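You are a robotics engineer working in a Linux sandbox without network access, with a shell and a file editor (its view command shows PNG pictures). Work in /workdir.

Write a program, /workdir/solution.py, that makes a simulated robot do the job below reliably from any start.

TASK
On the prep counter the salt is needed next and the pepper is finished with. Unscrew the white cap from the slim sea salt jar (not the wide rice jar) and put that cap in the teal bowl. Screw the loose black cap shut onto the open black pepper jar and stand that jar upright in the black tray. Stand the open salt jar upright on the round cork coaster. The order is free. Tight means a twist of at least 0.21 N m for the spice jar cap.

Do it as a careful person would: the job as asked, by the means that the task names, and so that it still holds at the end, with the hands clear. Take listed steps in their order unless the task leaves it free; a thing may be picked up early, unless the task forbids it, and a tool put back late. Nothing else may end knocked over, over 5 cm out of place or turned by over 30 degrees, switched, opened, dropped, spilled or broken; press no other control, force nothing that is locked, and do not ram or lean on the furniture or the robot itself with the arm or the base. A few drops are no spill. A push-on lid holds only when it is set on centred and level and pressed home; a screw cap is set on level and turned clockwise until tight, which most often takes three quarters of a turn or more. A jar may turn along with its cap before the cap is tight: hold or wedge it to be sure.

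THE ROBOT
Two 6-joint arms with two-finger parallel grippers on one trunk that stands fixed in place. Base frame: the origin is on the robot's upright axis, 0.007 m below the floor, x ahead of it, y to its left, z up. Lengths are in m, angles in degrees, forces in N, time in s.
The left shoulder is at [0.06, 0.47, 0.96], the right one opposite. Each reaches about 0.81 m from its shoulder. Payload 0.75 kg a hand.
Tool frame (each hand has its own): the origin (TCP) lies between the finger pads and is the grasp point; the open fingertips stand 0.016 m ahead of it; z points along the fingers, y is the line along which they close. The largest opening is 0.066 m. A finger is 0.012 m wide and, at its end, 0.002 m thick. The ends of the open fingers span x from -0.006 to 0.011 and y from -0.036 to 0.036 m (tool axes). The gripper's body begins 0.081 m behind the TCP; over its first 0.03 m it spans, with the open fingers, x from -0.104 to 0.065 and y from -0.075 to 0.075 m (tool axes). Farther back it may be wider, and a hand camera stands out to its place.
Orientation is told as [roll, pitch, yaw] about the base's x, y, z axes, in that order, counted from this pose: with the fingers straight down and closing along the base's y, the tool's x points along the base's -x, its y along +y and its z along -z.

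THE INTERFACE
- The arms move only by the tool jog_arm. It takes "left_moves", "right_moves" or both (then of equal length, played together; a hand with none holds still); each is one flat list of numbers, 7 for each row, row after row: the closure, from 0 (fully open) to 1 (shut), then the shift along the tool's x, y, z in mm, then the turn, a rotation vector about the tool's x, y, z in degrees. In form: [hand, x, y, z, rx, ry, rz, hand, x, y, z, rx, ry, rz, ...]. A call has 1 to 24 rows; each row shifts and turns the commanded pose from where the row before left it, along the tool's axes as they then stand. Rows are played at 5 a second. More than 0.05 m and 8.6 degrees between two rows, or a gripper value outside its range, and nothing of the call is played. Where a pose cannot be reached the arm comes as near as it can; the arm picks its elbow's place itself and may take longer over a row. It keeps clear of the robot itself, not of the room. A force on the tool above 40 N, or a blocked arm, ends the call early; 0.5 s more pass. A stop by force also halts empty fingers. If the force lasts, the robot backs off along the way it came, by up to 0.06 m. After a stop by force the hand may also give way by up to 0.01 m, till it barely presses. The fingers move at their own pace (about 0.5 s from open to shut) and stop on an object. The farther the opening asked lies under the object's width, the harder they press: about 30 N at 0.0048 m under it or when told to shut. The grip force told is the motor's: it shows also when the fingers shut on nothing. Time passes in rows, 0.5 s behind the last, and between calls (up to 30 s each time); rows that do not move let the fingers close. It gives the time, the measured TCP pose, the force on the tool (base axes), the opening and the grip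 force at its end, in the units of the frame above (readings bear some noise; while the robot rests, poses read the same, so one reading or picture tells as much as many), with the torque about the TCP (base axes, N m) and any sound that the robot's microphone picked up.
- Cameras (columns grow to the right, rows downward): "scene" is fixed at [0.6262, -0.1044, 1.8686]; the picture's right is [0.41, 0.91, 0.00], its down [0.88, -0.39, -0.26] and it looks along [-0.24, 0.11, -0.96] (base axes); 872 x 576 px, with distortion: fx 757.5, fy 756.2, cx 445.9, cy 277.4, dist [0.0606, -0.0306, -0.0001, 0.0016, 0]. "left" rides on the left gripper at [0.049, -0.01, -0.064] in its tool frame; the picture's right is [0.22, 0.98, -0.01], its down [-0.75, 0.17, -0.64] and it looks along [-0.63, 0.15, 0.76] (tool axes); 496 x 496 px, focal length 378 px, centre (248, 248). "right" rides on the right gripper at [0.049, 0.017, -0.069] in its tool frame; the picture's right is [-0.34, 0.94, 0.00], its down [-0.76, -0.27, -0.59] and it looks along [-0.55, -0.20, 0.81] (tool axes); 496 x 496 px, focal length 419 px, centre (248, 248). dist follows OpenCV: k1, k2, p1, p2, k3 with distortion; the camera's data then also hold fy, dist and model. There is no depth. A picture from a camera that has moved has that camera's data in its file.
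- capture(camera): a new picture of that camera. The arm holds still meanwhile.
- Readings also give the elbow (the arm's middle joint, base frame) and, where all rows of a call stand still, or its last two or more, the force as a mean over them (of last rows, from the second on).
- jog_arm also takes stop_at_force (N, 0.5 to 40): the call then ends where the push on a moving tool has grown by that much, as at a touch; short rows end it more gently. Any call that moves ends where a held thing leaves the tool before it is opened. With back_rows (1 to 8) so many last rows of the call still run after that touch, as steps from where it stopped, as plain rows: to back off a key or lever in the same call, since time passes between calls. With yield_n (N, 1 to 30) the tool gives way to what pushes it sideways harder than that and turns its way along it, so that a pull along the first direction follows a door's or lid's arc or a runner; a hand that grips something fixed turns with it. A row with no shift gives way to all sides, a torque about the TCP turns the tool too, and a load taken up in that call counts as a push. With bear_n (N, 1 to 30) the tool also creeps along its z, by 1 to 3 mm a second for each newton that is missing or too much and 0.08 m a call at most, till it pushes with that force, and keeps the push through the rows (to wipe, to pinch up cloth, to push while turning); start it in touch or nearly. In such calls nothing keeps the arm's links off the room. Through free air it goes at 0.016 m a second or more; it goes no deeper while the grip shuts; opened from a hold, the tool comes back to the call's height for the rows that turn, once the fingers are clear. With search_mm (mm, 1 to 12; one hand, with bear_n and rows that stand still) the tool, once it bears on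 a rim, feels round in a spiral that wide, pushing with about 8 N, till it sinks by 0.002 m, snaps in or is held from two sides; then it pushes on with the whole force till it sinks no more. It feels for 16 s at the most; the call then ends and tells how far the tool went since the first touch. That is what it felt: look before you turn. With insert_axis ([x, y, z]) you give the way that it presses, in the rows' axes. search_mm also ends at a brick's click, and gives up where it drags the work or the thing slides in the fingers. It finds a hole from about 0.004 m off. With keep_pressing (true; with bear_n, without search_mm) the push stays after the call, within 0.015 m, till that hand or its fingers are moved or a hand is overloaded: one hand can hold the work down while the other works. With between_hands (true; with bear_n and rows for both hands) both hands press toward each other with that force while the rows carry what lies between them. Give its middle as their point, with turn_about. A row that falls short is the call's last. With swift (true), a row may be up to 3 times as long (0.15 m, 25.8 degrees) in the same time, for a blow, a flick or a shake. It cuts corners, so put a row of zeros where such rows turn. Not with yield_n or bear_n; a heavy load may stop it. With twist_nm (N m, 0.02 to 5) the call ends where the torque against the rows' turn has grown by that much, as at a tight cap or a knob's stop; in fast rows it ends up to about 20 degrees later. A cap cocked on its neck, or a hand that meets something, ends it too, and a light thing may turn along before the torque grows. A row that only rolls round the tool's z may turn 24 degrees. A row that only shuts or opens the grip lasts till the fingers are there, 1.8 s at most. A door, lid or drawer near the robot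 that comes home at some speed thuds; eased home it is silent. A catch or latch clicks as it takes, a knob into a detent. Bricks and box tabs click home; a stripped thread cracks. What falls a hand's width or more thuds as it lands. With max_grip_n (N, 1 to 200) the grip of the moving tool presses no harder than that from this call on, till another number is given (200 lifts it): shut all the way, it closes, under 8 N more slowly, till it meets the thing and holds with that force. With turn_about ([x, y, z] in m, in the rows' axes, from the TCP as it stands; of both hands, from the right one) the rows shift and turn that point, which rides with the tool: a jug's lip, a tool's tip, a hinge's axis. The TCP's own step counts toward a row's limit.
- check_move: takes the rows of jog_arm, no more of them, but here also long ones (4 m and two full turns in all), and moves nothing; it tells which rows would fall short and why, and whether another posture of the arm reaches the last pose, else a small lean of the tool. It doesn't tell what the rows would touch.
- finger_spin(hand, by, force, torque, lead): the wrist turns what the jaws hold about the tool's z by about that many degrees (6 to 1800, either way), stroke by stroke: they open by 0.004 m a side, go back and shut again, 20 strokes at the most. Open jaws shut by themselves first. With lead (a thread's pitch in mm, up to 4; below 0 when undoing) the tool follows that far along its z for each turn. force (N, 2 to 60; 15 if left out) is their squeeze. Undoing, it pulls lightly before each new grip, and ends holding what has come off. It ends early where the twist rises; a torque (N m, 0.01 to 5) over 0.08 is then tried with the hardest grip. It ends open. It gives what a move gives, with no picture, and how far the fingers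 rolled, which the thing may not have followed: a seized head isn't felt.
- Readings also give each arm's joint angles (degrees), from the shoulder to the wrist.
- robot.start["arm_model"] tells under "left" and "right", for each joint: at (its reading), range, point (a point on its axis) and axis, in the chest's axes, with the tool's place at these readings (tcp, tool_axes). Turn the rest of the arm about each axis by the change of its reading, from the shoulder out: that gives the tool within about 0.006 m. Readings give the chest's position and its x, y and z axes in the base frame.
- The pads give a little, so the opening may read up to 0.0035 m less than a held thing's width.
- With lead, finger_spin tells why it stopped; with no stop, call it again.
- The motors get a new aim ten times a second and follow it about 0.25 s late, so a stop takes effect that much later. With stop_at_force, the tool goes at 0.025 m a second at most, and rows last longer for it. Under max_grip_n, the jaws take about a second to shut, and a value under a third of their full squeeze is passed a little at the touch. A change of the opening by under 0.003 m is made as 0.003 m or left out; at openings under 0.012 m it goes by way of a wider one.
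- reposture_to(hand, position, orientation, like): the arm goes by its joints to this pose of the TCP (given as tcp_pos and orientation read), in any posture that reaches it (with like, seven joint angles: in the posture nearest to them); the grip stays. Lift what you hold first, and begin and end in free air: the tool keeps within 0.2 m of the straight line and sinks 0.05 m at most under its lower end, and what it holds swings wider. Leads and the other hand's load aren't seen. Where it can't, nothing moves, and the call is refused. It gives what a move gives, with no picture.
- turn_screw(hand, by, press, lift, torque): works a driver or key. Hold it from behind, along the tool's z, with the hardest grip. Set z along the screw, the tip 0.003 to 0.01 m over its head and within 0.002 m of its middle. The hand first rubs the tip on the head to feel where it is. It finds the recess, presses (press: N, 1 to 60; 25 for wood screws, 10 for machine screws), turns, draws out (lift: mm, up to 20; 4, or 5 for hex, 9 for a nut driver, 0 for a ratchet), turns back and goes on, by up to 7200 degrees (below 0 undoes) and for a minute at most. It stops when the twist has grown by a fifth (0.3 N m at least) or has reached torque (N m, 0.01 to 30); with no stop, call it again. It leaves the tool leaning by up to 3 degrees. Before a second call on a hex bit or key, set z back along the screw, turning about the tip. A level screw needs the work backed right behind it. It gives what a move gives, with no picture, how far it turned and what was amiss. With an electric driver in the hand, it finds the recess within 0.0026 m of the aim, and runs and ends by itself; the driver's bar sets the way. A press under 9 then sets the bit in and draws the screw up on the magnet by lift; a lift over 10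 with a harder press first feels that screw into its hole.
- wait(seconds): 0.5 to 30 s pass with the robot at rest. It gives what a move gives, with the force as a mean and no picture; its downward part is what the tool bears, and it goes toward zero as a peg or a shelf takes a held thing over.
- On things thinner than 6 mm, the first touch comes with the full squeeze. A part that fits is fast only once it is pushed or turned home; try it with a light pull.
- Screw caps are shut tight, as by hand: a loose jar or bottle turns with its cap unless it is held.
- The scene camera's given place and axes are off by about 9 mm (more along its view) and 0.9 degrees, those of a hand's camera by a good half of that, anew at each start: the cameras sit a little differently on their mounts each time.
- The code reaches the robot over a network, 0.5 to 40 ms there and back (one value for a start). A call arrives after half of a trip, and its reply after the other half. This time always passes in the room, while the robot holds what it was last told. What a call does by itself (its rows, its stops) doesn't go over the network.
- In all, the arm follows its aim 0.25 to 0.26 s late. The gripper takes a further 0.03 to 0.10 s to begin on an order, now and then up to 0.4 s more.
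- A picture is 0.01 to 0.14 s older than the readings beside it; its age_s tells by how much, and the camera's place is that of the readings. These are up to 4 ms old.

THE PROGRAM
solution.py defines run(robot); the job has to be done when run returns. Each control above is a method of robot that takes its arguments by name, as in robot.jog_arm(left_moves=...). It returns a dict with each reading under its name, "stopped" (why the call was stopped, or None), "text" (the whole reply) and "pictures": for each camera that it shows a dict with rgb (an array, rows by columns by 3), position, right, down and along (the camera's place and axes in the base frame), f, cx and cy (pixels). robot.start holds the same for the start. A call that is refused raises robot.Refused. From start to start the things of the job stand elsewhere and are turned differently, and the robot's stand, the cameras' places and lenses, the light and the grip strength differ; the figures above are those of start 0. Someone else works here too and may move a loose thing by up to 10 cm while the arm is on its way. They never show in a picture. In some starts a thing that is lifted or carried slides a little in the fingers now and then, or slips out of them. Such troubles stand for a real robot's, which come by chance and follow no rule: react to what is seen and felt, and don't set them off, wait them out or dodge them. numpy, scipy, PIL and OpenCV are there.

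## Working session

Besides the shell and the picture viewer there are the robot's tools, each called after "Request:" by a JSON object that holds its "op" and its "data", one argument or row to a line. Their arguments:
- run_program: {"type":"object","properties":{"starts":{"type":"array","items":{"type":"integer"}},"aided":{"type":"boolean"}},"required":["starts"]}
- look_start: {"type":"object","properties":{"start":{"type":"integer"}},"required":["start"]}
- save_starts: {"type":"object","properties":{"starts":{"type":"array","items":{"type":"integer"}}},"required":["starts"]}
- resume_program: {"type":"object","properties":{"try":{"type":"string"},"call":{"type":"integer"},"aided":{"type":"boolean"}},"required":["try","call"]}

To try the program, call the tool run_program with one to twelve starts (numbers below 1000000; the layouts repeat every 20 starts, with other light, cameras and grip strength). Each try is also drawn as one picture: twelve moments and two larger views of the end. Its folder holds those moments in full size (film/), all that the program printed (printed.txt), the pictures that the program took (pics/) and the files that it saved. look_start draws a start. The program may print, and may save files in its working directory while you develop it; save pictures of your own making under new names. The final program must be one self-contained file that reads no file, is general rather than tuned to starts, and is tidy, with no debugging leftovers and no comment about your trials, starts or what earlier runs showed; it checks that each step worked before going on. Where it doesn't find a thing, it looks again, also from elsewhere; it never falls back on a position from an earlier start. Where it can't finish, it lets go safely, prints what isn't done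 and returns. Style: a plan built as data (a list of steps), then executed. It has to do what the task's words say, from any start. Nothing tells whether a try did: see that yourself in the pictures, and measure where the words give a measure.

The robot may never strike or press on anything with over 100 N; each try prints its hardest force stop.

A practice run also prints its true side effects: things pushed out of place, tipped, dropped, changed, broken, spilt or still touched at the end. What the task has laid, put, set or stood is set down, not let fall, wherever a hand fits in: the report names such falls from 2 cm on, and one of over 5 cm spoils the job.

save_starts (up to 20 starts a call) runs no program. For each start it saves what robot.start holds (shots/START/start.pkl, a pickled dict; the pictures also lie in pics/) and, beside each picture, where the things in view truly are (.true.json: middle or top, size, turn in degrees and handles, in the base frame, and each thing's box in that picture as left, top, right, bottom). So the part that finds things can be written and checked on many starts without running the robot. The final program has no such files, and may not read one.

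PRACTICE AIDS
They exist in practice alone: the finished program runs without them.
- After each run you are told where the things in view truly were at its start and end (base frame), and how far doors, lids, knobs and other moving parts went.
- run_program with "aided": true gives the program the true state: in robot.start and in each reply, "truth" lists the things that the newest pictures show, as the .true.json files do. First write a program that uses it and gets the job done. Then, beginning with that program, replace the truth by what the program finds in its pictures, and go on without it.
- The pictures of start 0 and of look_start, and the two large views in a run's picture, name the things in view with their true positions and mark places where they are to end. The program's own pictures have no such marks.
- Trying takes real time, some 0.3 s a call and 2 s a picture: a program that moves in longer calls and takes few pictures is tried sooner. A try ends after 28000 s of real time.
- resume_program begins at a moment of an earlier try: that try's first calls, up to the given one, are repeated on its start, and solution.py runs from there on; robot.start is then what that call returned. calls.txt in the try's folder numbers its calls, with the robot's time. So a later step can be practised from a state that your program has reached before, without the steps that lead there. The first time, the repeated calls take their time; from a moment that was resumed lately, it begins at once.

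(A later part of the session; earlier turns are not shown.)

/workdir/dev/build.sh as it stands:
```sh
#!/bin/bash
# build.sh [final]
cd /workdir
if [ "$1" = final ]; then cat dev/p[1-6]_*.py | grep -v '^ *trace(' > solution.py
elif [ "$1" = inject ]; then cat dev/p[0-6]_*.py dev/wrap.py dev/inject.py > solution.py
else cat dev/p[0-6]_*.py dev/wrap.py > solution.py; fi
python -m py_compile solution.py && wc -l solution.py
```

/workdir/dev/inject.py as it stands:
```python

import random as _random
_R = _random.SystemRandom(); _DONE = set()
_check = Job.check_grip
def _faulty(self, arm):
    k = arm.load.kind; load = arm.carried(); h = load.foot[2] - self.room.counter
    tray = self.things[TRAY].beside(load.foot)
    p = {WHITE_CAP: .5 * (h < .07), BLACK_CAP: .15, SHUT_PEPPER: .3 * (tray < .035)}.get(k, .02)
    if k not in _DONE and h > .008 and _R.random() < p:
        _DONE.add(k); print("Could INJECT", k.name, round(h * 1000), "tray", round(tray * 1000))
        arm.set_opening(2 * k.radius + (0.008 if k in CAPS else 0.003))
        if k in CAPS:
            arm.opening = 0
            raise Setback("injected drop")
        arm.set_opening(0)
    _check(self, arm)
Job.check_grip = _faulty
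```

View /workdir/view/t128.png

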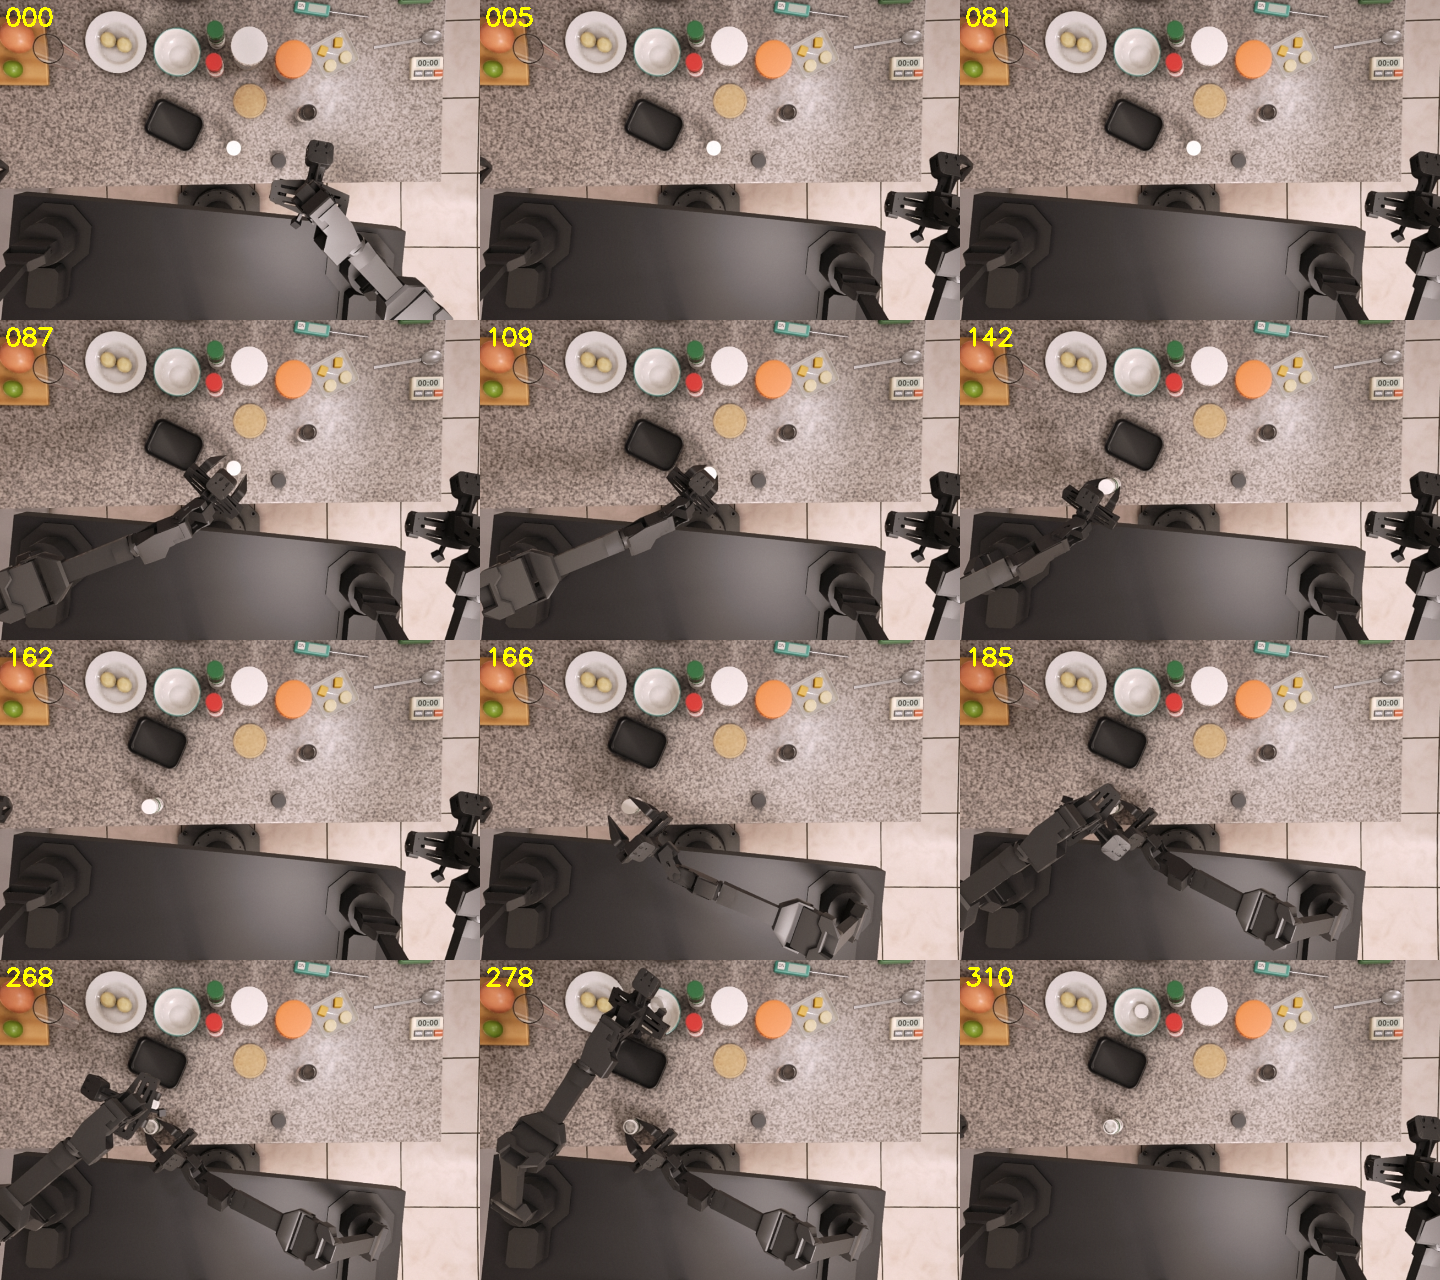

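```bash
cd /workdir && cat dev/wrap.py dev/p0_trace.py; cat dev/moved.py | head -40
```

```text
import pickle, time, traceback
np.set_printoptions(precision=3, suppress=True, linewidth=220)
_LOG, _DEPTH, _JOB, _N = [], [0], [], [0]
def _fmt(x):
    if isinstance(x, Arm): return x.name
    if isinstance(x, Kind): return x.name
    if isinstance(x, Pose): return f"P({(x.position*1000).round(1)} {x.dip:.0f}/{x.roll:.0f}/{x.skew:.0f})"
    if isinstance(x, Thing): return f"{x.kind.name}@{(x.foot*1000).round(1)}s{x.score:.2f}"
    if isinstance(x, Option): return f"O({x.cost:.2f} {_fmt(x.arm)} {_fmt(x.pose)})"
    if isinstance(x, (list, tuple)): return "[" + " ".join(_fmt(y) for y in x[:30]) + "]"
    if isinstance(x, float): return f"{x:.4g}"
    if isinstance(x, View): return "view"
    return str(x)
def _wrap(cls, name, args=True):
    f = getattr(cls, name)
    def g(self, *a, **k):
        job = _JOB[0] if _JOB else None
        head = "  " * _DEPTH[0] + f"#{_N[0]} t{job.arms[0].readings['t'] if job else 0:.0f} {getattr(self, 'name', '')}.{name} " + (" ".join(_fmt(x) for x in a) if args else "")
        print(head); _DEPTH[0] += 1
        try: r = f(self, *a, **k)
        finally: _DEPTH[0] -= 1
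        if r is not None: print("  " * _DEPTH[0] + f" -> {name}", _fmt(r))
        if cls is Arm:
            p, R = self.frame(); print("  " * _DEPTH[0] + "    err", ((p - self.goal.position) * 1000).round(1), turn_vector(R @ self.axes_at(self.goal).T).round(1), "F", self.read("ft_force"), "T", self.read("torque"), "w", self.read("width") * 1000, self.stopped or "")
        return r
    setattr(cls, name, g)
for _n in "hover inspect pick_up carry set_down relay clear_hands recover steady reach_for_cap twist lifts_off seat unscrew set_cap_on tighten put".split(): _wrap(Job, _n)
_wrap(Job, "work_spot", False)
for _n in "swing glide descend press set_opening roll_to".split(): _wrap(Arm, _n)
def _logview(name):
    f = getattr(Room, name)
    def g(self, *a):
        v = f(self, *a)
        _LOG.append(dict(tag=f"#{_N[0]}", cam=a[0].name if a else "scene", counter=self.counter, view=dict(v.__dict__, grey=None, clear=v.clear > 0), truth=_TRUTH[0], frames={b.name: b.frame() for b in self.arms}, widths={b.name: b.read("width") for b in self.arms}))
        print("  " * _DEPTH[0] + f"view {len(_LOG) - 1} {_LOG[-1]['cam']}")
        return v
    setattr(Room, name, g)
_TRUTH = [None]; _SEEN = {}
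_logview("scene_view"); _logview("hand_view")
_SIZES = {"salt": (.042, .093), "white": (.039, .016), "pepper": (.046, .103), "black": (.042, .018)}
def _true(kind):
    for key, (d, h) in _SIZES.items():
        if key in kind.name:
            return [t for t in _TRUTH[0] or [] if len(t.get("size", [])) == 3 and abs(t["size"][0] - d) < .0011 and abs(t["size"][2] - h) < .0011]
    return [t for t in _TRUTH[0] or [] if "centre" in t and kind.name in t["name"]]
_survey = Room.survey
def _s(self):
    r = _survey(self); out = []
    for k, t in self.things.items():
        if t is None: out.append(k.name + " NONE"); continue
        c = sorted(_true(k), key=lambda q: length(np.array(q["centre"][:2]) - t.foot[:2]))
        out.append(f"{k.name} {(t.foot[:2]*1000).round()} s{t.score:.2f}" + (f" e{((t.foot[:2] - c[0]['centre'][:2]) * 1000).round(1)}" + (f" TILT{c[0]['tilt']}" if c[0].get("tilt", 0) > 2 else "") if c else ""))
    print("  " * _DEPTH[0] + "survey", "; ".join(out), "MOVED " + _fmt(r) if r else "")
    return r
Room.survey = _s
_init = Job.__init__
class _Counting:
    def __init__(s, robot): s._r = robot; s.start = robot.start; s.Refused = robot.Refused
    def __getattr__(s, n):
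        f = getattr(s._r, n)
        def g(**k):
            _N[0] += 1; r = f(**k)
            if r.get("truth") is not None: _TRUTH[0] = r["truth"]
            extra = [l for l in r.get("text", "").split("\n") if l.strip() and not l.startswith(("t:", "left_", "right_", "chest", "truth"))]
            for l in extra:
                _SEEN[l[:25]] = _SEEN.get(l[:25], 0) + 1
            extra = [l[:300] for l in extra if _SEEN[l[:25]] < 6]
            if r.get("stopped") or extra: print("  !!", _N[0], n, r.get("stopped"), extra)
            return r
        return g
def _i(self, robot):
    _init(self, robot); _JOB.append(self)
Job.__init__ = _i
_cal = Room.calibrate
def _c(self):
    _cal(self); print("CAL", (float(self.counter), [x.tolist() for x in self.scene_frame], [(a.offsets.tolist(), a.mount_error.tolist(), a.shift.tolist()) for a in self.arms], self.edge.tolist()))
Room.calibrate = _c
_run = run
def run(robot):
    try: _run(_Counting(robot))
    except Exception: print(traceback.format_exc())
    pickle.dump(_LOG, open("log.pkl", "wb"))
    print(" " * 3000)
def trace(*a): print(*a)
import glob,pickle,json,sys,numpy as np
for f in sys.argv[1:]:
    s=f.split('start')[1].split('/')[0]
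    L=pickle.load(open(f+'/log.pkl','rb')); T0=json.load(open(f'shots/{s}/pics/000_scene.true.json'))
    T0=T0['things'] if isinstance(T0,dict) else T0
    o=[]
    for t in L[0]['truth']:
        if 'centre' in t and 'size' in t:
            d=min([np.linalg.norm(np.subtract(t['centre'],u['centre'])) for u in T0 if u['name']==t['name'] and 'centre' in u]+[9])
            if d>.003: o.append((t['name'],t['size'],round(d,3)))
    print(s,o)
```

```bash
cd /workdir && dev/build.sh
```

```text
1850 solution.py
```

Request:
{"op": "run_program", "data": {
  "starts": [128],
  "aided": true
}}

```text
start 128: the program ran to its end; ended at 699 s after 730 calls; force stops 0; side effects: none; picture: runs/039_start128/film.png
truly, at the start (base frame, m): spice jar middle [0.386, -0.041, 0.951], turned -81.0 degrees; spice jar cap middle [0.386, -0.041, 0.993], turned -81.0 degrees; bowl middle [0.626, 0.137, 0.931], turned -176.0 degrees; spice jar middle [0.5, -0.231, 0.956], turned -168.0 degrees; takeout tray middle [0.431, 0.133, 0.919], turned 70.0 degrees; coaster middle [0.522, -0.075, 0.908], turned 81.0 degrees; spice jar cap middle [0.36, -0.175, 0.913], turned -115.0 degrees; lime half middle [0.537, 0.576, 0.929], turned -84.0 degrees; lentil jar lid middle [0.627, -0.171, 1.009], turned -64.0 degrees; drinking glass middle [0.585, 0.443, 0.956], turned -84.0 degrees; lentil jar middle [0.627, -0.171, 0.959], turned -64.0 degrees; orange half middle [0.532, 0.672, 0.933], turned -84.0 degrees; rice jar lid middle [0.648, -0.055, 1.009], turned -79.0 degrees; chopping board middle [0.58, 0.613, 0.91], turned -84.0 degrees; spice jar cap middle [0.601, 0.032, 1.002], turned -84.0 degrees; grapefruit half middle [0.622, 0.57, 0.936], turned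 -84.0 degrees
truly, at the end (base frame, m): spice jar middle [0.521, -0.073, 0.957], turned -105.0 degrees; spice jar cap middle [0.636, 0.131, 0.919], turned -80.0 degrees; bowl middle [0.626, 0.137, 0.932], turned -176.0 degrees; spice jar middle [0.423, 0.089, 0.96], turned -132.0 degrees; takeout tray middle [0.431, 0.133, 0.919], turned 70.0 degrees; coaster middle [0.522, -0.075, 0.908], turned 81.0 degrees; lime half middle [0.537, 0.576, 0.929], turned -84.0 degrees; drinking glass middle [0.585, 0.443, 0.956], turned -84.0 degrees; orange half middle [0.532, 0.672, 0.933], turned -84.0 degrees; chopping board middle [0.58, 0.613, 0.91], turned -84.0 degrees; grapefruit half middle [0.622, 0.57, 0.936], turned -84.0 degrees; kitchen timer minute button middle [0.641, -0.535, 0.925], slid to -0.0 (shut 0.0, open 0.003); kitchen timer second button middle [0.644, -0.562, 0.925], slid to -0.0 (shut 0.0, open 0.003); spice jar cap middle [0.423, 0.089, 1.006], turned 60.0 degrees; kitchen timer start button middle [0.647, -0.589, 0.925], slid to -0.0 (shut 0.0, open 0.003); dough ball middle [0.644, 0.332, 0.926], turned -100.0 degrees
truly, parts that move: kitchen timer minute button slides from 0 (shut) to 3 (open) mm: -0 at the start, -0 to -0 on the way, -0 at the end; kitchen timer second button slides from 0 (shut) to 3 (open) mm: -0 at the start, -0 to -0 on the way, -0 at the end; kitchen timer start button slides from 0 (shut) to 3 (open) mm: -0 at the start, -0 to -0 on the way, -0 at the end
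```

```bash
cd /workdir && cp dev/sol_final1.py solution.py && cmp solution.py runs/038_start128/solution.py && echo restored; d=$(ls -d runs/*_start128 | tail -1); echo $d; grep -n '!!' $d/printed.txt | cut -c1-260
```

```text
restored
runs/039_start128
2:  !! 2 jog_arm None ["right joints allow a turn about the tool's z of: [170.0, -170.0]"]
5:  !! 4 jog_arm None ["left joints allow a turn about the tool's z of: [170.0, -170.0]"]
7:  !! 5 capture None ['taken']
9:  !! 7 jog_arm None ["right joints allow a turn about the tool's z of: [220.0, -120.0]"]
11:  !! 8 capture None ['taken']
13:  !! 10 jog_arm None ["right joints allow a turn about the tool's z of: [330.0, -10.0]"]
15:  !! 11 capture None ['taken']
17:  !! 13 jog_arm None ["right joints allow a turn about the tool's z of: [250.0, -100.0]"]
19:  !! 14 capture None ['taken']
21:  !! 16 jog_arm None ["right joints allow a turn about the tool's z of: [200.0, -140.0]"]
23:  !! 17 capture None ['taken']
39:  !! 39 jog_arm None ["left joints allow a turn about the tool's z of: [120.0, -220.0]"]
42:  !! 42 jog_arm None ["left joints allow a turn about the tool's z of: [10.0, -330.0]"]
45:  !! 45 jog_arm None ["left joints allow a turn about the tool's z of: [100.0, -250.0]"]
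48:  !! 48 jog_arm None ["left joints allow a turn about the tool's z of: [140.0, -200.0]"]
```

```bash
cd /workdir && grep -v '^ *$' runs/039_start128/printed.txt | tail -75 | cut -c1-230
```

```text
slide 0.0
    #698 t676 left.glide P([402.7   8.8 973.5] 36/0/20)
        err [-1.  -1.4  4.1] [ 0.  -0.1 -0.1] F [  8.3 -18.6  -4.4] T [-0.04  0.11  0.02] w 43.7 
    view 141 scene
    survey coaster [522. -73.] s0.99 e[0.3 2.2]; bowl [625. 139.] s1.00 e[-0.6  1.6]; tray [430. 134.] s1.00 e[-1.1  1.1]; open salt jar [521. -72.] s0.81 e[0.4 1.3]; white cap [636. 132.] s1.00 e[0.3 0.9]; shut pepper jar [401.  
    view 142 left
likeness 0.86 0.86
slide 0.0
    #701 t677 left.glide P([ 402.7    8.8 1003.5] 36/0/20)
        err [-0.1  4.   2.6] [0.4 0.  0.2] F [  0.7   0.9 -10.4] T [-0.18 -0.08 -0.3 ] w 43.7 
    view 143 left
likeness 0.86 0.86
slide 0.0
    #703 t679 left.glide P([ 407.4   29.6 1003.5] 36/0/20)
        err [-0.2 -4.4  5.9] [-0.5 -0.2 -0.3] F [  9.1 -18.2  -2.7] T [-0.13  0.11 -0.06] w 43.7 
    view 144 scene
    survey coaster [522. -73.] s0.99 e[0.3 2.2]; bowl [625. 139.] s1.00 e[-0.6  1.6]; tray [430. 134.] s1.00 e[-1.1  1.1]; open salt jar [521. -72.] s0.79 e[0.3 1. ]; white cap [636. 132.] s1.00 e[0.1 0.9]; shut pepper jar [407.  
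    view 145 left
likeness 0.91 0.91
slide 0.0
    #706 t680 left.glide P([ 412.2   50.5 1003.5] 36/0/20)
        err [1.5 1.7 4.7] [-0.2  0.   0.3] F [  9.9 -17.7  -0.5] T [0.23 0.14 0.33] w 43.7 
    view 146 scene
    survey coaster [522. -73.] s0.98 e[0.3 2.2]; bowl [625. 139.] s1.00 e[-0.6  1.6]; tray [430. 134.] s1.00 e[-1.1  1.1]; open salt jar [521. -72.] s0.81 e[0.4 1.3]; white cap [636. 132.] s1.00 e[0.3 0.9]; shut pepper jar [413.  
    view 147 left
likeness 0.94 0.94
slide 0.0
    #709 t681 left.glide P([ 416.9   71.4 1003.5] 36/0/20)
        err [-0.9 -0.6  4.9] [ 0.3 -0.1 -0.4] F [  8.5 -17.6  -2.4] T [0.23 0.1  0.38] w 43.7 
    view 148 scene
    survey coaster [522. -73.] s1.00 e[0.3 2.2]; bowl [625. 139.] s1.00 e[-0.6  1.6]; tray [430. 134.] s1.00 e[-1.1  1.1]; open salt jar [521. -72.] s0.77 e[0.2 0.9]; white cap [636. 132.] s1.00 e[0.1 0.9]; shut pepper jar [415.  
    view 149 left
likeness 0.91 0.91
slide 0.0
    #712 t682 left.glide P([ 421.6   92.3 1003.5] 36/0/20)
        err [-0.8 -0.6  7.4] [-0.4 -0.2  0.1] F [  8.5 -14.4  -2.8] T [ 0.07 -0.08  0.03] w 40.7 
    view 150 scene
    survey coaster [522. -73.] s0.98 e[0.3 2.2]; bowl [625. 139.] s0.99 e[-0.6  1.6]; tray [430. 134.] s1.00 e[-1.1  1.1]; open salt jar [521. -72.] s0.82 e[0.5 1.2]; white cap [636. 132.] s1.00 e[0.3 0.9]; shut pepper jar [420.  
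    view 151 left
likeness 0.45 0.12
slide 25.5
Could not stand the pepper jar in the tray: the shut pepper jar has slid in the fingers.
#715 t684 .recover 
  #715 t684 left.set_opening 0
   -> set_opening 0.0405
      err [-0.9 -0.6  7.2] [-0.5 -0.   0.2] F [  8.9 -13.4  -3.1] T [-0.02 -0.11 -0.19] w 40.5 
  #716 t685 .clear_hands 
    #716 t685 left.set_opening 0
     -> set_opening 0.0405
        err [-0.9 -0.6  7.2] [-0.5 -0.   0.2] F [  9.9 -14.3  -3.2] T [-0.03 -0.07 -0.15] w 40.5 
    view 152 scene
    survey coaster [522. -73.] s0.99 e[0.3 2.2]; bowl [625. 139.] s0.99 e[-0.6  1.6]; tray [430. 134.] s1.00 e[-1.1  1.1]; open salt jar [521. -72.] s0.78 e[0.2 1.1]; white cap [636. 132.] s1.00 e[0.1 0.9]; shut pepper jar [420.  
    #718 t686 .set_down left P([420.8  90.9 988. ] 36/0/20)
      #718 t686 .carry left P([420.8  90.9 988. ] 36/0/20)
      #718 t686 left.descend P([420.8  90.9 988. ] 36/0/20) 0.004
   descend left 7.5 7.5 [ 0.5  0.9 22.7] -0.8 [  7.4 -13.    2.3]
   descend left 7.5 7.6 [ 0.9  0.9 22.9] -1.8 [  8.1 -12.8   5.5]
   descend left 7.5 7.2 [ 1.6  0.2 22.5] -2.4 [  8.1 -11.6   9. ]
   descend left 7.4 7.4 [ 1.7  0.7 22.5] -3.2 [  9.  -10.9  12.4]
   descend left 7.4 7.6 [ 1.   0.1 22.7] -3.7 [ 7.3 -8.  17.3]
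       -> descend True
          err [-1.2  1.4 -0.2] [-1.6 -0.9 -0.1] F [-1.5  4.9 -1.9] T [-0.29 -0.11 -0.35] w 40.5 
      #724 t691 left.set_opening 0.066
       -> set_opening 0.066
          err [-1.3  1.4 -0.2] [-1.6 -0.8 -0.1] F [-2.2  1.8  0.3] T [0.04 0.03 0.11] w 66.0 
    #725 t693 left.glide P([ 420.8   90.9 1088.3] 36/0/20)
        err [-0.3  2.2  2.4] [-0.1 -0.1  0.3] F [ 0.6  0.6 -9. ] T [-0.19 -0.24 -0.24] w 66.0 
    #726 t696 left.swing P([ 300.   470.1 1150. ] 90/0/0)
        err [  3.5  -0.  -10.5] [ 0.3  2.3 -0. ] F [ 1.2 -0.8 -9.7] T [ 0.09 -0.39 -0.02] w 66.0 
    view 153 scene
    survey coaster [522. -73.] s1.00 e[0.3 2.2]; bowl [625. 139.] s0.99 e[-0.6  1.6]; tray [430. 134.] s1.00 e[-1.1  1.1]; open salt jar [521. -72.] s0.82 e[0.4 1.4]; white cap [636. 132.] s1.00 e[0.3 0.9]; shut pepper jar [423.  
#729 t698 .clear_hands shut pepper jar tray
  view 154 scene
  survey coaster [522. -73.] s0.99 e[0.3 2.2]; bowl [625. 139.] s0.99 e[-0.6  1.6]; tray [430. 134.] s1.00 e[-1.1  1.1]; open salt jar [521. -72.] s0.79 e[0.3 1. ]; white cap [636. 132.] s1.00 e[0.1 0.9]; shut pepper jar [423.  89
The job is done.
```

View /workdir/runs/039_start128/film.png

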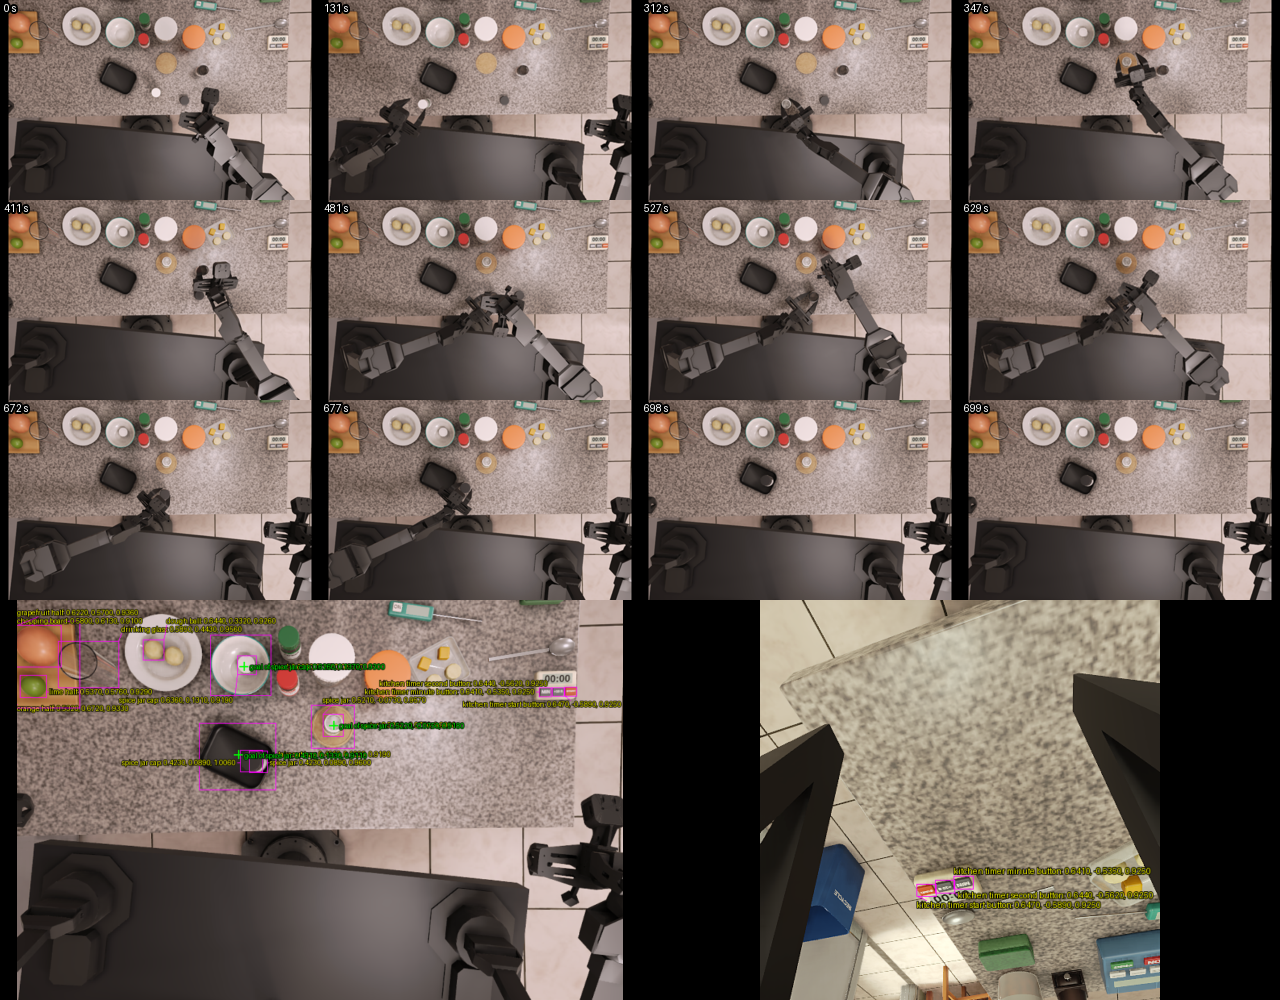

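```bash
cd /workdir && grep -n "stopped" solution.py; sed -n '/^class Arm/,/^class /p' solution.py | sed -n 1,215p
```

```text
224:        self.stopped = None
355:            reply = {"stopped": f"refused ({refusal})"}
357:        self.stopped = reply["stopped"]
358:        if self.stopped or "out of reach" in reply["text"]:
415:        raise Setback(f"the {self.name} arm fell short: {self.stopped or 'out of reach'}")
1598:        while (way * (end - turner.goal.roll) > 1 and twists[-1] < limit and not turner.stopped
class Arm:
    """One arm: its kinematics, its calibration and its moves."""

    def __init__(self, robot, name, readings):
        self.robot, self.name, self.readings = robot, name, readings
        self.side = 1 if name == "right" else -1
        self.signs = np.array([self.side, 1, 1, self.side, 1, self.side])
        self.told_shoulder = np.add(robot.start["arm_model"][name]["point"][1], readings["chest position"])
        self.shift = np.zeros(3)            # the shoulder's true place less the one that is told
        self.offsets = np.zeros(6)          # true joint angles less those that are read
        self.mount_error = np.zeros(6)      # the camera's true shift and turn on its bracket
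        self.aim = self.joints()
        self.heading = np.zeros(6)          # the way that each joint last went
        self.opening = FULL_OPENING
        self.goal = Pose(self.frame()[0], roll=self.aim[5])
        self.home = Pose(np.array([0.3, self.told_shoulder[1], 1.15]))
        self.stopped = None
        self.load = None                    # what it carries, with the foot in tool axes
        self.grip = None                    # the pose in which it took that
        self.last_look = None               # its camera's view of that, and where it then was
        view = View(robot.start["pictures"][name])
        position, axes = self.read_frame()
        self.mount = axes.T @ (view.position - position), axes.T @ view.axes

    @property
    def shoulder(self):
        return self.told_shoulder + self.shift

    def read(self, what):
        return np.array(self.readings[f"{self.name}_{what}"], float)

    def read_frame(self):
        axes = Rotation.from_euler("xyz", self.read("orientation"), degrees=True).as_matrix()
        return self.read("tcp_pos"), axes @ about_y(180)

    def chain(self, joints):
        """Elbow, wrist and tool axes at these joint angles."""
        upper = about_z(joints[0]) @ about_y(joints[1])
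        lower = upper @ about_y(joints[2])
        elbow = self.shoulder + upper @ ELBOW
        axes = lower @ about_z(joints[3]) @ about_y(joints[4]) @ about_z(joints[5])
        return elbow, elbow + FOREARM * lower[:, 2], axes

    def forward(self, joints):
        _, wrist, axes = self.chain(joints)
        return wrist + WRIST_TO_TCP * axes[:, 2], axes

    def levers(self, joints):
        """How far the TCP goes for one degree of each joint."""
        return np.array([self.forward(joints + step)[0] - self.forward(joints - step)[0]
                         for step in np.eye(6) / 2]).T

    def joints(self):
        """The joint readings, sharpened by the finer reading of the TCP."""
        joints = self.read("joint angles")[[0, 1, 3, 4, 5, 6]] * self.signs
        miss = self.read("tcp_pos") + self.shift - self.forward(joints)[0]
        return joints + least_turns(self.levers(joints), miss)

    def frame(self):
        """The tool's true position and axes."""
        return self.forward(self.joints() + self.offsets)

    def true_mount(self, error):
        return self.mount[0] + error[:3], turn(error[3:]) @ self.mount[1]

    def camera_frame(self, told, joints):
        """The camera's true position and axes, from those that its picture tells."""
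        read_position, read_axes = self.forward(joints)
        position, axes = self.forward(joints + self.offsets)
        told_axes = told[1] @ self.mount[1].T
        position = position + told[0] + self.shift - told_axes @ self.mount[0] - read_position
        axes = axes @ read_axes.T @ told_axes
        shift, tilt = self.true_mount(self.mount_error)
        return position + axes @ shift, axes @ tilt

    def misreading(self):
        """How far the TCP is from where it is read while the hand hangs straight ahead."""
        joints = np.array([0, 0, 90, 0, 90, 0])
        return self.forward(joints + self.offsets)[0] - self.forward(joints)[0] + self.shift

    def hand_solids(self, opening):
        lens, axes = self.true_mount(self.mount_error)
        return finger_solids(opening) + [RAIL, BRACKET, HOUSING, lens - 0.018 * axes[:, 2] + 0.01 * CUBE]

    @lru_cache
    def skin(self, opening):
        """Points all over the hand, in tool axes."""
        shares = np.linspace(0, 0.5, 5)[:, None, None, None]
        points = np.concatenate([(corners + shares * (corners[:, None] - corners)).reshape(-1, 3)
                                 for corners in self.hand_solids(opening)])
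        return points[np.unique(np.round(points / 0.008), axis=0, return_index=True)[1]]

    def solids(self):
        """The corners of the arm's parts as it stands: the fingers first."""
        position, axes = self.frame()
        elbow, wrist, _ = self.chain(self.joints() + self.offsets)
        thickness = 0.04 * CUBE @ about_z(self.bearing(wrist)).T
        return ([position + part @ axes.T for part in self.hand_solids(self.read("width")) + [RAIL + 0.02 * UP]]
                + [np.r_[elbow + thickness, end + thickness] for end in (wrist, self.shoulder)])

    def bearing(self, position):
        away = np.asarray(position)[..., :2] - self.shoulder[:2]
        return np.degrees(np.arctan2(away[..., 1], away[..., 0]))

    def axes_at(self, pose):
        return about_z(self.bearing(pose.position) + pose.skew) @ about_y(90 + pose.dip) @ about_z(pose.roll)

    def wrist_at(self, pose):
        return pose.position - WRIST_TO_TCP * self.axes_at(pose)[:, 2]

    def inverse(self, pose):
        """The true joint angles for a pose. The wrist is bent upward for nearly level fingers, else downward."""
        wrist = self.wrist_at(pose)
        waist, away = self.bearing(wrist), wrist - self.shoulder
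        upper, crook = length(ELBOW), np.arctan2(ELBOW[0], ELBOW[2])
        bend = np.arccos(np.clip((away @ away - upper ** 2 - FOREARM ** 2) / (2 * upper * FOREARM), -1, 1))
        lean = (np.arctan2(length(away[:2]), away[2])
                - np.arctan2(FOREARM * np.sin(bend), upper + FOREARM * np.cos(bend)))
        hand = (about_z(waist) @ about_y(np.degrees(lean + bend))).T @ self.axes_at(pose)
        way = 1 if pose.dip > (HOLDING_DIP + LEAST_DIP) / 2 else -1
        return np.r_[waist, np.degrees([lean - crook, bend + crook,
                                        np.arctan2(way * hand[1, 2], way * hand[0, 2]),
                                        way * np.arccos(min(hand[2, 2], 1)),
                                        np.arctan2(way * hand[2, 1], -way * hand[2, 0])])]

    def stretch(self, pose):
        """How far the wrist is from the shoulder."""
        return length(self.wrist_at(pose) - [self.shoulder, self.told_shoulder]).max()

    def reaches(self, pose):
        """Whether a pose leaves elbow and wrist bent, as they must be for the readings to hold."""
        joints = self.inverse(pose) - self.offsets
        return (self.stretch(pose) < FULL_STRETCH and abs(joints[4]) > 20
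                and ((JOINT_RANGE[0] < joints) & (joints < JOINT_RANGE[1])).all())

    def above(self, pose, height):
        """A pose over another, with less dip where the elbow would else have to straighten."""
        stretch, pose = max(self.stretch(pose), EASY_STRETCH) + 1e-6, pose.raised(height)
        if pose.dip <= LEAST_DIP or self.stretch(pose) <= stretch:
            return pose
        dips = np.linspace(LEAST_DIP, pose.dip, 15)
        return replace(pose, dip=np.interp(stretch, [self.stretch(replace(pose, dip=dip)) for dip in dips], dips))

    def call(self, control, **arguments):
        try:
            reply = control(**arguments)
        except self.robot.Refused as refusal:
            reply = {"stopped": f"refused ({refusal})"}
        self.readings.update(reply)
        self.stopped = reply["stopped"]
        if self.stopped or "out of reach" in reply["text"]:
            self.aim, self.heading = self.joints(), np.zeros(6)
            return False
        return True

    def play(self, aims):
        """Lead the motors through these joint angles. Tells whether they got to the end."""
        closure = float(np.clip(1 - self.opening / FULL_OPENING, 0, 1))
        for first in range(0, len(aims), 24):
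            rows = []
            for aim in aims[first:first + 24]:
                (start, axes), (end, end_axes) = self.forward(self.aim), self.forward(aim)
                rows += [closure, *(1000 * axes.T @ (end - start)), *turn_vector(axes.T @ end_axes)]
                self.aim = aim
            if not self.call(self.robot.jog_arm, **{f"{self.name}_moves": [float(v) for v in rows]}):
                return False
        return True

    def advance(self, changes, trim=0.0):
        """Turn the joints by one change after another, taking up the friction where one reverses."""
        aims = [self.aim]
        for change in changes:
            heading = np.where(abs(change) > 0.02, np.sign(change), self.heading)
            aims.append(aims[-1] + change + trim / len(changes) + (heading - self.heading) * JOINT_PLAY)
            self.heading = heading
        return self.play(aims[1:] + aims[-1:])

    def swing(self, pose):
        """Go to a pose by the joints, through free air."""
        aim = self.inverse(pose) - self.offsets
        position, axes = self.forward(aim)
        angles = Rotation.from_matrix(axes @ about_y(180)).as_euler("xyz", degrees=True)
        heading, self.goal = np.clip(aim - self.aim, -1, 1), pose
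        for _ in range(2):
            if self.call(self.robot.reposture_to, hand=self.name, position=(position - self.shift).tolist(),
                         orientation=angles.tolist(), like=np.insert(aim * self.signs, 2, 0).tolist()):
                self.aim, self.heading = aim, heading
                self.play([aim])
                return
        self.fall_short()

    def glide(self, pose, pace=0.015):
        """Go to a pose on a straight line, `pace` metres a row."""
        start, self.goal = self.goal, pose
        stray = self.stray(start.raised(np.clip(self.frame()[0][2] - start.position[2], 0, 0.005)))
        angle = length(np.subtract(astuple(pose)[1:], astuple(start)[1:])) + length(stray)
        count = int(np.ceil(max(length(pose.position - start.position) / pace, angle / 4.5, 1)))
        path = [self.inverse(start.towards(pose, share)) for share in np.linspace(0, 1, count + 1)]
        if not self.advance(np.diff(path, axis=0), stray):
            self.fall_short()

    def stray(self, pose):
        """By how much the joints miss a pose."""
        return self.inverse(pose) - self.joints() - self.offsets

    def fall_short(self):
        self.goal = self.pose()
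        raise Setback(f"the {self.name} arm fell short: {self.stopped or 'out of reach'}")

    def pose(self):
        """The goal, with the position and dip that the tool truly has."""
        position, axes = self.frame()
        ahead, _, up = axes[:, 2] @ about_z(self.bearing(position) + self.goal.skew)
        return replace(self.goal, position=position, dip=np.degrees(np.arctan2(-up, ahead)))
```

```bash
cd /workdir && python - <<'E'
L=[l.split() for l in open('runs/038_start128/calls.txt')]
prev=0;out=[]
for l in L:
    n,t,k=int(l[0]),float(l[1]),l[3]
    s={'jog_arm':'j','capture':'c','reposture_to':'R'}.get(k,k)
    out.append((f'\n[{n} {t:.0f}s] ' if k=='reposture_to' or n%25==0 else '')+(s if s=='c' else f'{s}{t-prev:.1f}')+(' '.join(l[4:])))
    prev=t
print(' '.join(out))
E
```

```text
[1 2s] R1.7 j0.7 
[3 3s] R0.8 j0.7 c 
[6 5s] R1.4 j0.7 c 
[9 9s] R2.6 j0.7 c 
[12 12s] R2.3 j0.7 c 
[15 15s] R2.6 j0.7 c 
[18 19s] R3.1 j0.7 c 
[21 22s] R2.3 j0.7 c 
[24 25s] R2.6 
[25 26s] j0.7 c 
[27 29s] R2.8 j0.7 c 
[30 32s] R2.4 j0.7 c 
[33 35s] R2.2 j0.7 c 
[36 38s] R2.2 j0.7 
[38 40s] R1.4 j0.7 c 
[41 43s] R2.6 j0.7 c 
[44 46s] R2.7 j0.7 c 
[47 50s] R2.7 j0.7 c 
[50 54s] R3.1 j0.7 c 
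[53 57s] R2.4 j0.7 c 
[56 60s] R2.7 j0.8 c 
[59 64s] R2.9 j0.7 c 
[62 67s] R2.5 j0.7 c 
[65 70s] R2.3 j0.7 c 
[68 73s] R2.4 j0.7 c c 
[72 82s] R7.8 j0.7 j1.2 
[75 84s] c j0.9 j0.9 j1.0 j0.9 j0.9 j0.9 j0.9 j0.9 j0.9 j1.0 j0.9 j0.9 j1.3 c j1.5 j1.1 c j1.2 c c j1.2 c c j1.2 
[100 103s] c c j1.2 c c j1.1 c c j1.1 c c j1.1 c c j1.1 c c j1.1 c c j1.1 c c j1.2 c 
[125 112s] c j1.3 c c j0.9 j0.9 j0.9 j0.9 j0.9 j1.0 j0.9 j0.9 j0.9 j0.9 j0.9 j0.9 j1.3 j4.2 
[143 132s] R1.8 j0.8 c 
[146 137s] R4.2 j0.7 j1.1 c 
[150 140s] j1.0 j1.0 j0.9 j0.9 j0.9 j0.9 j0.9 j1.0 j0.9 j1.0 j0.9 j0.9 j1.3 
[163 153s] R1.8 j0.7 j1.1 c j1.0 j0.9 j0.9 j0.9 j0.9 j1.0 j0.9 j0.9 
[175 162s] c j2.5 c j1.4 j0.9 j0.9 j0.9 j0.9 j1.0 j0.9 j0.9 j0.9 j0.9 j1.2 j1.3 j1.3 j1.5 j1.1 j0.9 j0.9 j0.9 j1.2 j1.1 j1.1 j1.1 
[200 189s] j1.1 j1.1 j0.9 j1.5 j0.9 j1.3 j1.6 j1.3 j2.3 j1.1 j1.5 j1.3 j2.3 j1.4 j1.5 j1.1 j0.9 j0.9 j0.9 j0.9 j1.0 j0.9 j1.8 j2.3 j1.1 
[225 222s] j1.5 j1.3 j2.4 j1.3 j1.5 j1.3 j2.3 j0.9 j0.9 j0.9 j1.0 j0.9 j0.9 j0.9 j2.3 j2.2 c j2.2 c j2.2 c j1.6 j0.9 j2.2 c 
[250 255s] j2.2 c j1.0 j1.0 j0.9 j0.9 j0.9 j0.9 j0.9 j1.0 j0.9 j0.9 j0.9 j0.9 j1.0 j0.9 j0.9 j1.3 j2.6 j1.4 j2.1 j1.1 j0.9 j0.9 j0.9 
[275 282s] R1.9 j0.7 j1.3 j4.1 
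[279 291s] R3.4 j0.7 c c 
[283 296s] R3.2 j0.7 j1.1 c j1.0 j0.9 j1.0 j0.9 j0.9 j0.9 j0.9 j0.9 j1.0 j0.9 j0.9 j0.9 j0.9 
[300 311s] j1.3 c j1.8 j0.9 c j1.1 c c j1.1 c c j1.1 c c j1.2 c c j1.1 c c j1.1 c c j1.1 c 
[325 322s] c j1.1 c c j1.1 c c j1.1 c c j1.1 c c j1.1 c c j1.1 c c j1.1 c c j1.1 c c 
[350 333s] j0.9 j1.0 j0.9 j0.9 j0.9 j0.9 j0.9 j0.9 j0.9 j1.0 j0.9 j0.9 j0.9 j0.9 j0.9 j1.0 j0.9 j1.3 j4.1 j0.9 
[370 356s] R2.2 j0.7 c c 
[374 364s] R6.5 
[375 365s] j0.8 j1.1 c j1.0 j0.9 j0.9 j0.9 j0.9 j1.0 j0.9 j0.9 j0.9 j0.9 j0.9 c j2.5 c j1.4 j1.0 j0.9 j0.9 j0.9 j0.9 j0.9 j0.9 
[400 387s] j1.0 j1.3 j1.3 j0.9 j1.3 c j1.4 c j0.9 j1.0 j0.9 j0.9 j0.9 j0.9 j0.9 j0.9 j0.9 j0.9 j1.0 j0.9 j0.9 j1.3 j4.9 j0.9 
[424 415s] R2.3 
[425 416s] j0.7 c 
[427 418s] R2.8 j0.7 j1.1 c j1.0 j0.9 j0.9 j1.0 j0.9 j0.9 j0.9 j0.9 j0.9 j0.9 j0.9 j1.3 c j1.4 j0.9 c j1.2 c c 
[450 436s] j1.1 c c j1.1 c c j1.1 c c j1.1 c c j1.2 c c j1.1 c c j1.1 c c j0.9 j0.9 j0.9 j1.0 
[475 448s] j0.9 j0.9 j0.9 j0.9 j0.9 j1.0 j0.9 j0.9 j0.9 j0.9 j0.9 j0.9 j0.9 j0.9 j1.0 j1.5 j4.1 j0.9 
[493 470s] R1.9 j0.7 c 
[496 474s] R4.2 j0.7 j1.3 c 
[500 478s] j1.2 j0.9 j0.9 j0.9 j0.9 j0.9 j1.0 j0.9 j0.9 j0.9 j0.9 j1.3 
[512 490s] R2.4 j0.7 j1.1 c j1.0 j0.9 j1.0 j0.9 j0.9 j0.9 j0.9 j0.9 j1.0 
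[525 501s] c j2.6 c j2.4 
[529 508s] R2.1 j0.7 j1.1 c j1.1 j0.9 j0.9 j0.9 j0.9 j1.0 j0.9 j0.9 j0.9 j0.9 j0.9 c j2.6 c j1.4 j0.9 j0.9 
[550 526s] j1.0 j0.9 j0.9 j0.9 j0.9 j0.9 j0.9 j1.3 j1.4 j1.0 j1.7 c j1.5 c j1.6 c j1.8 j1.5 c j2.8 j1.7 c j1.4 j1.0 j0.9 
[575 552s] j0.9 j0.9 j0.9 j0.9 j1.0 j0.9 j0.9 j0.9 j0.9 j0.9 j1.0 j0.9 j0.9 j0.9 j0.9 j0.9 j0.9 j2.0 j0.9 j0.9 j0.9 j0.9 j0.9 j0.9 j1.0 
[600 576s] j1.1 j0.9 j0.9 j0.9 j0.9 j0.9 j1.0 j0.9 j0.9 j0.9 j0.9 j0.9 j2.0 j0.9 j0.9 j0.9 j0.9 j0.9 j1.0 j0.9 j0.9 j0.9 j0.9 j0.9 j1.0 
[625 600s] j0.9 j0.9 j0.9 j0.9 j0.9 j1.0 j0.9 j0.9 j0.9 j0.9 j1.9 j1.0 j0.9 j0.9 j0.9 j0.9 j0.9 j1.0 j0.9 j0.9 j0.9 j0.9 j0.9 j0.9 j1.0 
[650 624s] j0.9 j0.9 j0.9 j1.9 j1.0 j0.9 j0.9 j0.9 j0.9 j0.9 j1.0 j0.9 j0.9 j0.9 j0.9 j0.9 j0.9 j1.0 j0.9 j0.9 j0.9 j0.9 j0.9 j1.0 j0.9 
[675 649s] j1.3 j0.9 j1.3 j1.5 j1.1 j1.1 j1.1 j1.2 j1.1 j1.1 j1.1 j1.1 j0.9 j1.5 j1.4 j1.5 j1.3 j1.5 j1.1 j1.1 j1.1 j1.2 j1.1 j1.1 j1.1 
[700 678s] j1.1 j0.9 j1.5 j1.3 j1.6 j1.1 j0.9 j0.9 j0.9 j0.9 j0.9 j0.9 j1.0 j0.9 j0.9 j0.9 j1.3 j1.5 j1.1 j1.2 j1.1 j1.1 j1.1 j1.1 j1.1 
[725 705s] j1.1 j0.9 j1.6 j1.3 j1.5 j1.3 j1.5 j1.1 j1.1 j1.0 j0.9 j0.9 j0.9 j0.9 j1.5 j1.3 j2.7 
[742 728s] R1.8 j0.8 j1.3 j4.1 j0.9 
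[747 738s] R3.3 j0.7 c 
[750 742s] R3.4 j0.8 j1.1 c j1.0 j0.9 j0.9 j0.9 j0.9 j0.9 j0.9 j1.0 j0.9 j0.9 j0.9 j1.3 c j1.6 j1.0 c j1.1 c c j1.2 c 
[775 760s] c j1.2 c c j1.2 c c j1.2 c c j1.2 c c j1.1 c c j1.1 c c j1.1 c c j1.5 c j1.2 
[800 771s] c c j1.1 c c j1.1 c c j1.1 c c j1.1 c c j1.1 c c j0.9 j0.9 j0.9 j1.0 j0.9 j0.9 j0.9 j0.9 
[825 786s] j0.9 j0.9 j1.0 j0.9 j0.9 j0.9 j0.9 j0.9 j0.9 j1.3 j3.9 j0.9 
[837 801s] R2.1 j0.7 c
```

```bash
cd /workdir && cat > solution.py <<'E'
def run(robot):
    print(robot.start.get("stopped"))
    print("\n".join(l for l in robot.start.get("text", "").split("\n") if not l.startswith(("right_", "chest"))))
E
sed -n '/    def clear_hands/,/    def steady/p' dev/sol_final1.py; sed -n '/    def set_down/,/    def relay/p' dev/sol_final1.py; sed -n '/    def put/,/^def /p' dev/sol_final1.py
```

```text
    def clear_hands(self, *kinds):
        """Set down what is carried, park both arms, and look at the counter until these things are found."""
        for arm in sorted(self.arms, key=lambda each: bool(self.hold and each is self.hold.arm)):
            if self.bears(arm):
                self.room.survey()
                others = self.obstacles(arm.load.kind)
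                way = self.planner.straight_down(arm, others) or self.planner.aside(arm, others)
                self.set_down(arm, way.required(f"set the {arm.load.kind.name} down").pose)
            if arm.opening == 0:
                arm.set_opening(FULL_OPENING)
            if arm.goal is not arm.home:
                self.travel(arm, arm.home)
        self.hold = None
        self.room.take_stock()
        self.room.find(*kinds)

    def hands_are_clear(self):
        return all(arm.goal is arm.home and not arm.load for arm in self.arms)

    def recover(self):
        """Start afresh after a setback.

        While no thing is missing, a cap stays in the hand, and so does a jar that cannot be set down where it is.
        """
        going_on = any(arm.load.kind in CAPS or not self.planner.straight_down(arm, self.obstacles(arm.load.kind))
                       for arm in self.arms if self.bears(arm))
        if not going_on or not all(self.room.knows(kind) for kind in self.things):
            self.clear_hands()

    # ------------------------------------------------ holding a jar and turning its cap

    def work_spot(self, kind, others):
        """Where both hands can best work on a jar, and how it is held there."""
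        spot = self.planner.best_spot(self.things[kind], others, lambda jar: self.planner.teamwork(jar, others).cost)
        return spot, self.planner.teamwork(spot, others)

    def steady(self, spot, hold):
    def set_down(self, arm, pose, *kinds):
        self.carry(arm, pose, *kinds)
        arm.descend(pose, 0.004, feel=0.04)
        self.release(arm, CAP_OPENING if arm.load.kind in CAPS else FULL_OPENING)

    def release(self, arm, opening):
        self.things[arm.load.kind], arm.load = arm.carried(), None
        arm.set_opening(opening)

    def relay(self, kind, foot, *kinds):
    def put(self, kind, place):
        """Bring a thing into or onto a place, by way of the counter where no hand reaches both."""
        option = cheapest(self.planner.delivery(arm, place) for arm in self.arms
                          if arm.load and arm.load.kind is kind and self.room.knows(place))
        if not option:
            self.clear_hands(kind, place)
            if self.is_in(kind, place):
                return
            self.relay(kind, self.planner.stopover(self.things[kind], place).foot)
            pick = self.planner.pick_for(self.things[kind], place).required(f"reach the {place.name}")
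            self.pick_up(kind, pick)
            option = self.planner.delivery(pick.arm, place).required(f"reach the {place.name}")
        if place is BOWL:
            self.carry(option.arm, option.pose, place)
            option.arm.descend(option.pose, 0.01, feel=0.01)
            self.release(option.arm, BOWL_OPENING)
            option.arm.heave(self.room.counter + self.TRAVEL_HEIGHT + 0.015)
        else:
            self.set_down(option.arm, option.pose, place)
        self.clear_hands()

    def is_in(self, kind, place):
        return (self.room.knows(kind) and self.room.knows(place) and not any(arm.load for arm in self.arms)
                and self.things[place].beside(self.things[kind].foot) < -kind.radius)


# ---------------------------------------------------------------- the plan

@dataclass(frozen=True)
class Step:
    words: str
    action: object
    check: object
    things: tuple = ()

    def is_done(self, job):
        return self.check(job, *self.things)

    def carry_out(self, job, attempts=6):
        for attempt in range(attempts):
            if self.is_done(job):
                return
            try:
                job.room.wary = attempt == 0
                if attempt:
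                    job.recover()
                self.action(job, *self.things)
            except (Setback, Impossible) as trouble:
                print(f"Could not {self.words}: {trouble}.")
                if isinstance(trouble, Impossible):
                    return


PLAN = [
    Step("calibrate the cameras and arms", Job.calibrate, Job.is_calibrated),
    Step("unscrew the white cap from the salt jar", Job.unscrew, Job.has_become, (SALT, WHITE_CAP, OPEN_SALT)),
    Step("put the white cap in the bowl", Job.put, Job.is_in, (WHITE_CAP, BOWL)),
    Step("stand the open salt jar on the coaster", Job.put, Job.is_in, (OPEN_SALT, COASTER)),
    Step("set the black cap on the pepper jar", Job.set_cap_on, Job.has_become, (PEPPER, BLACK_CAP, SHUT_PEPPER)),
    Step("screw the black cap tight", Job.tighten, Job.is_tight, (SHUT_PEPPER, BLACK_CAP)),
    Step("stand the pepper jar in the tray", Job.put, Job.is_in, (SHUT_PEPPER, TRAY)),
    Step("clear the hands", Job.clear_hands, Job.hands_are_clear),
]


def run(robot):
```

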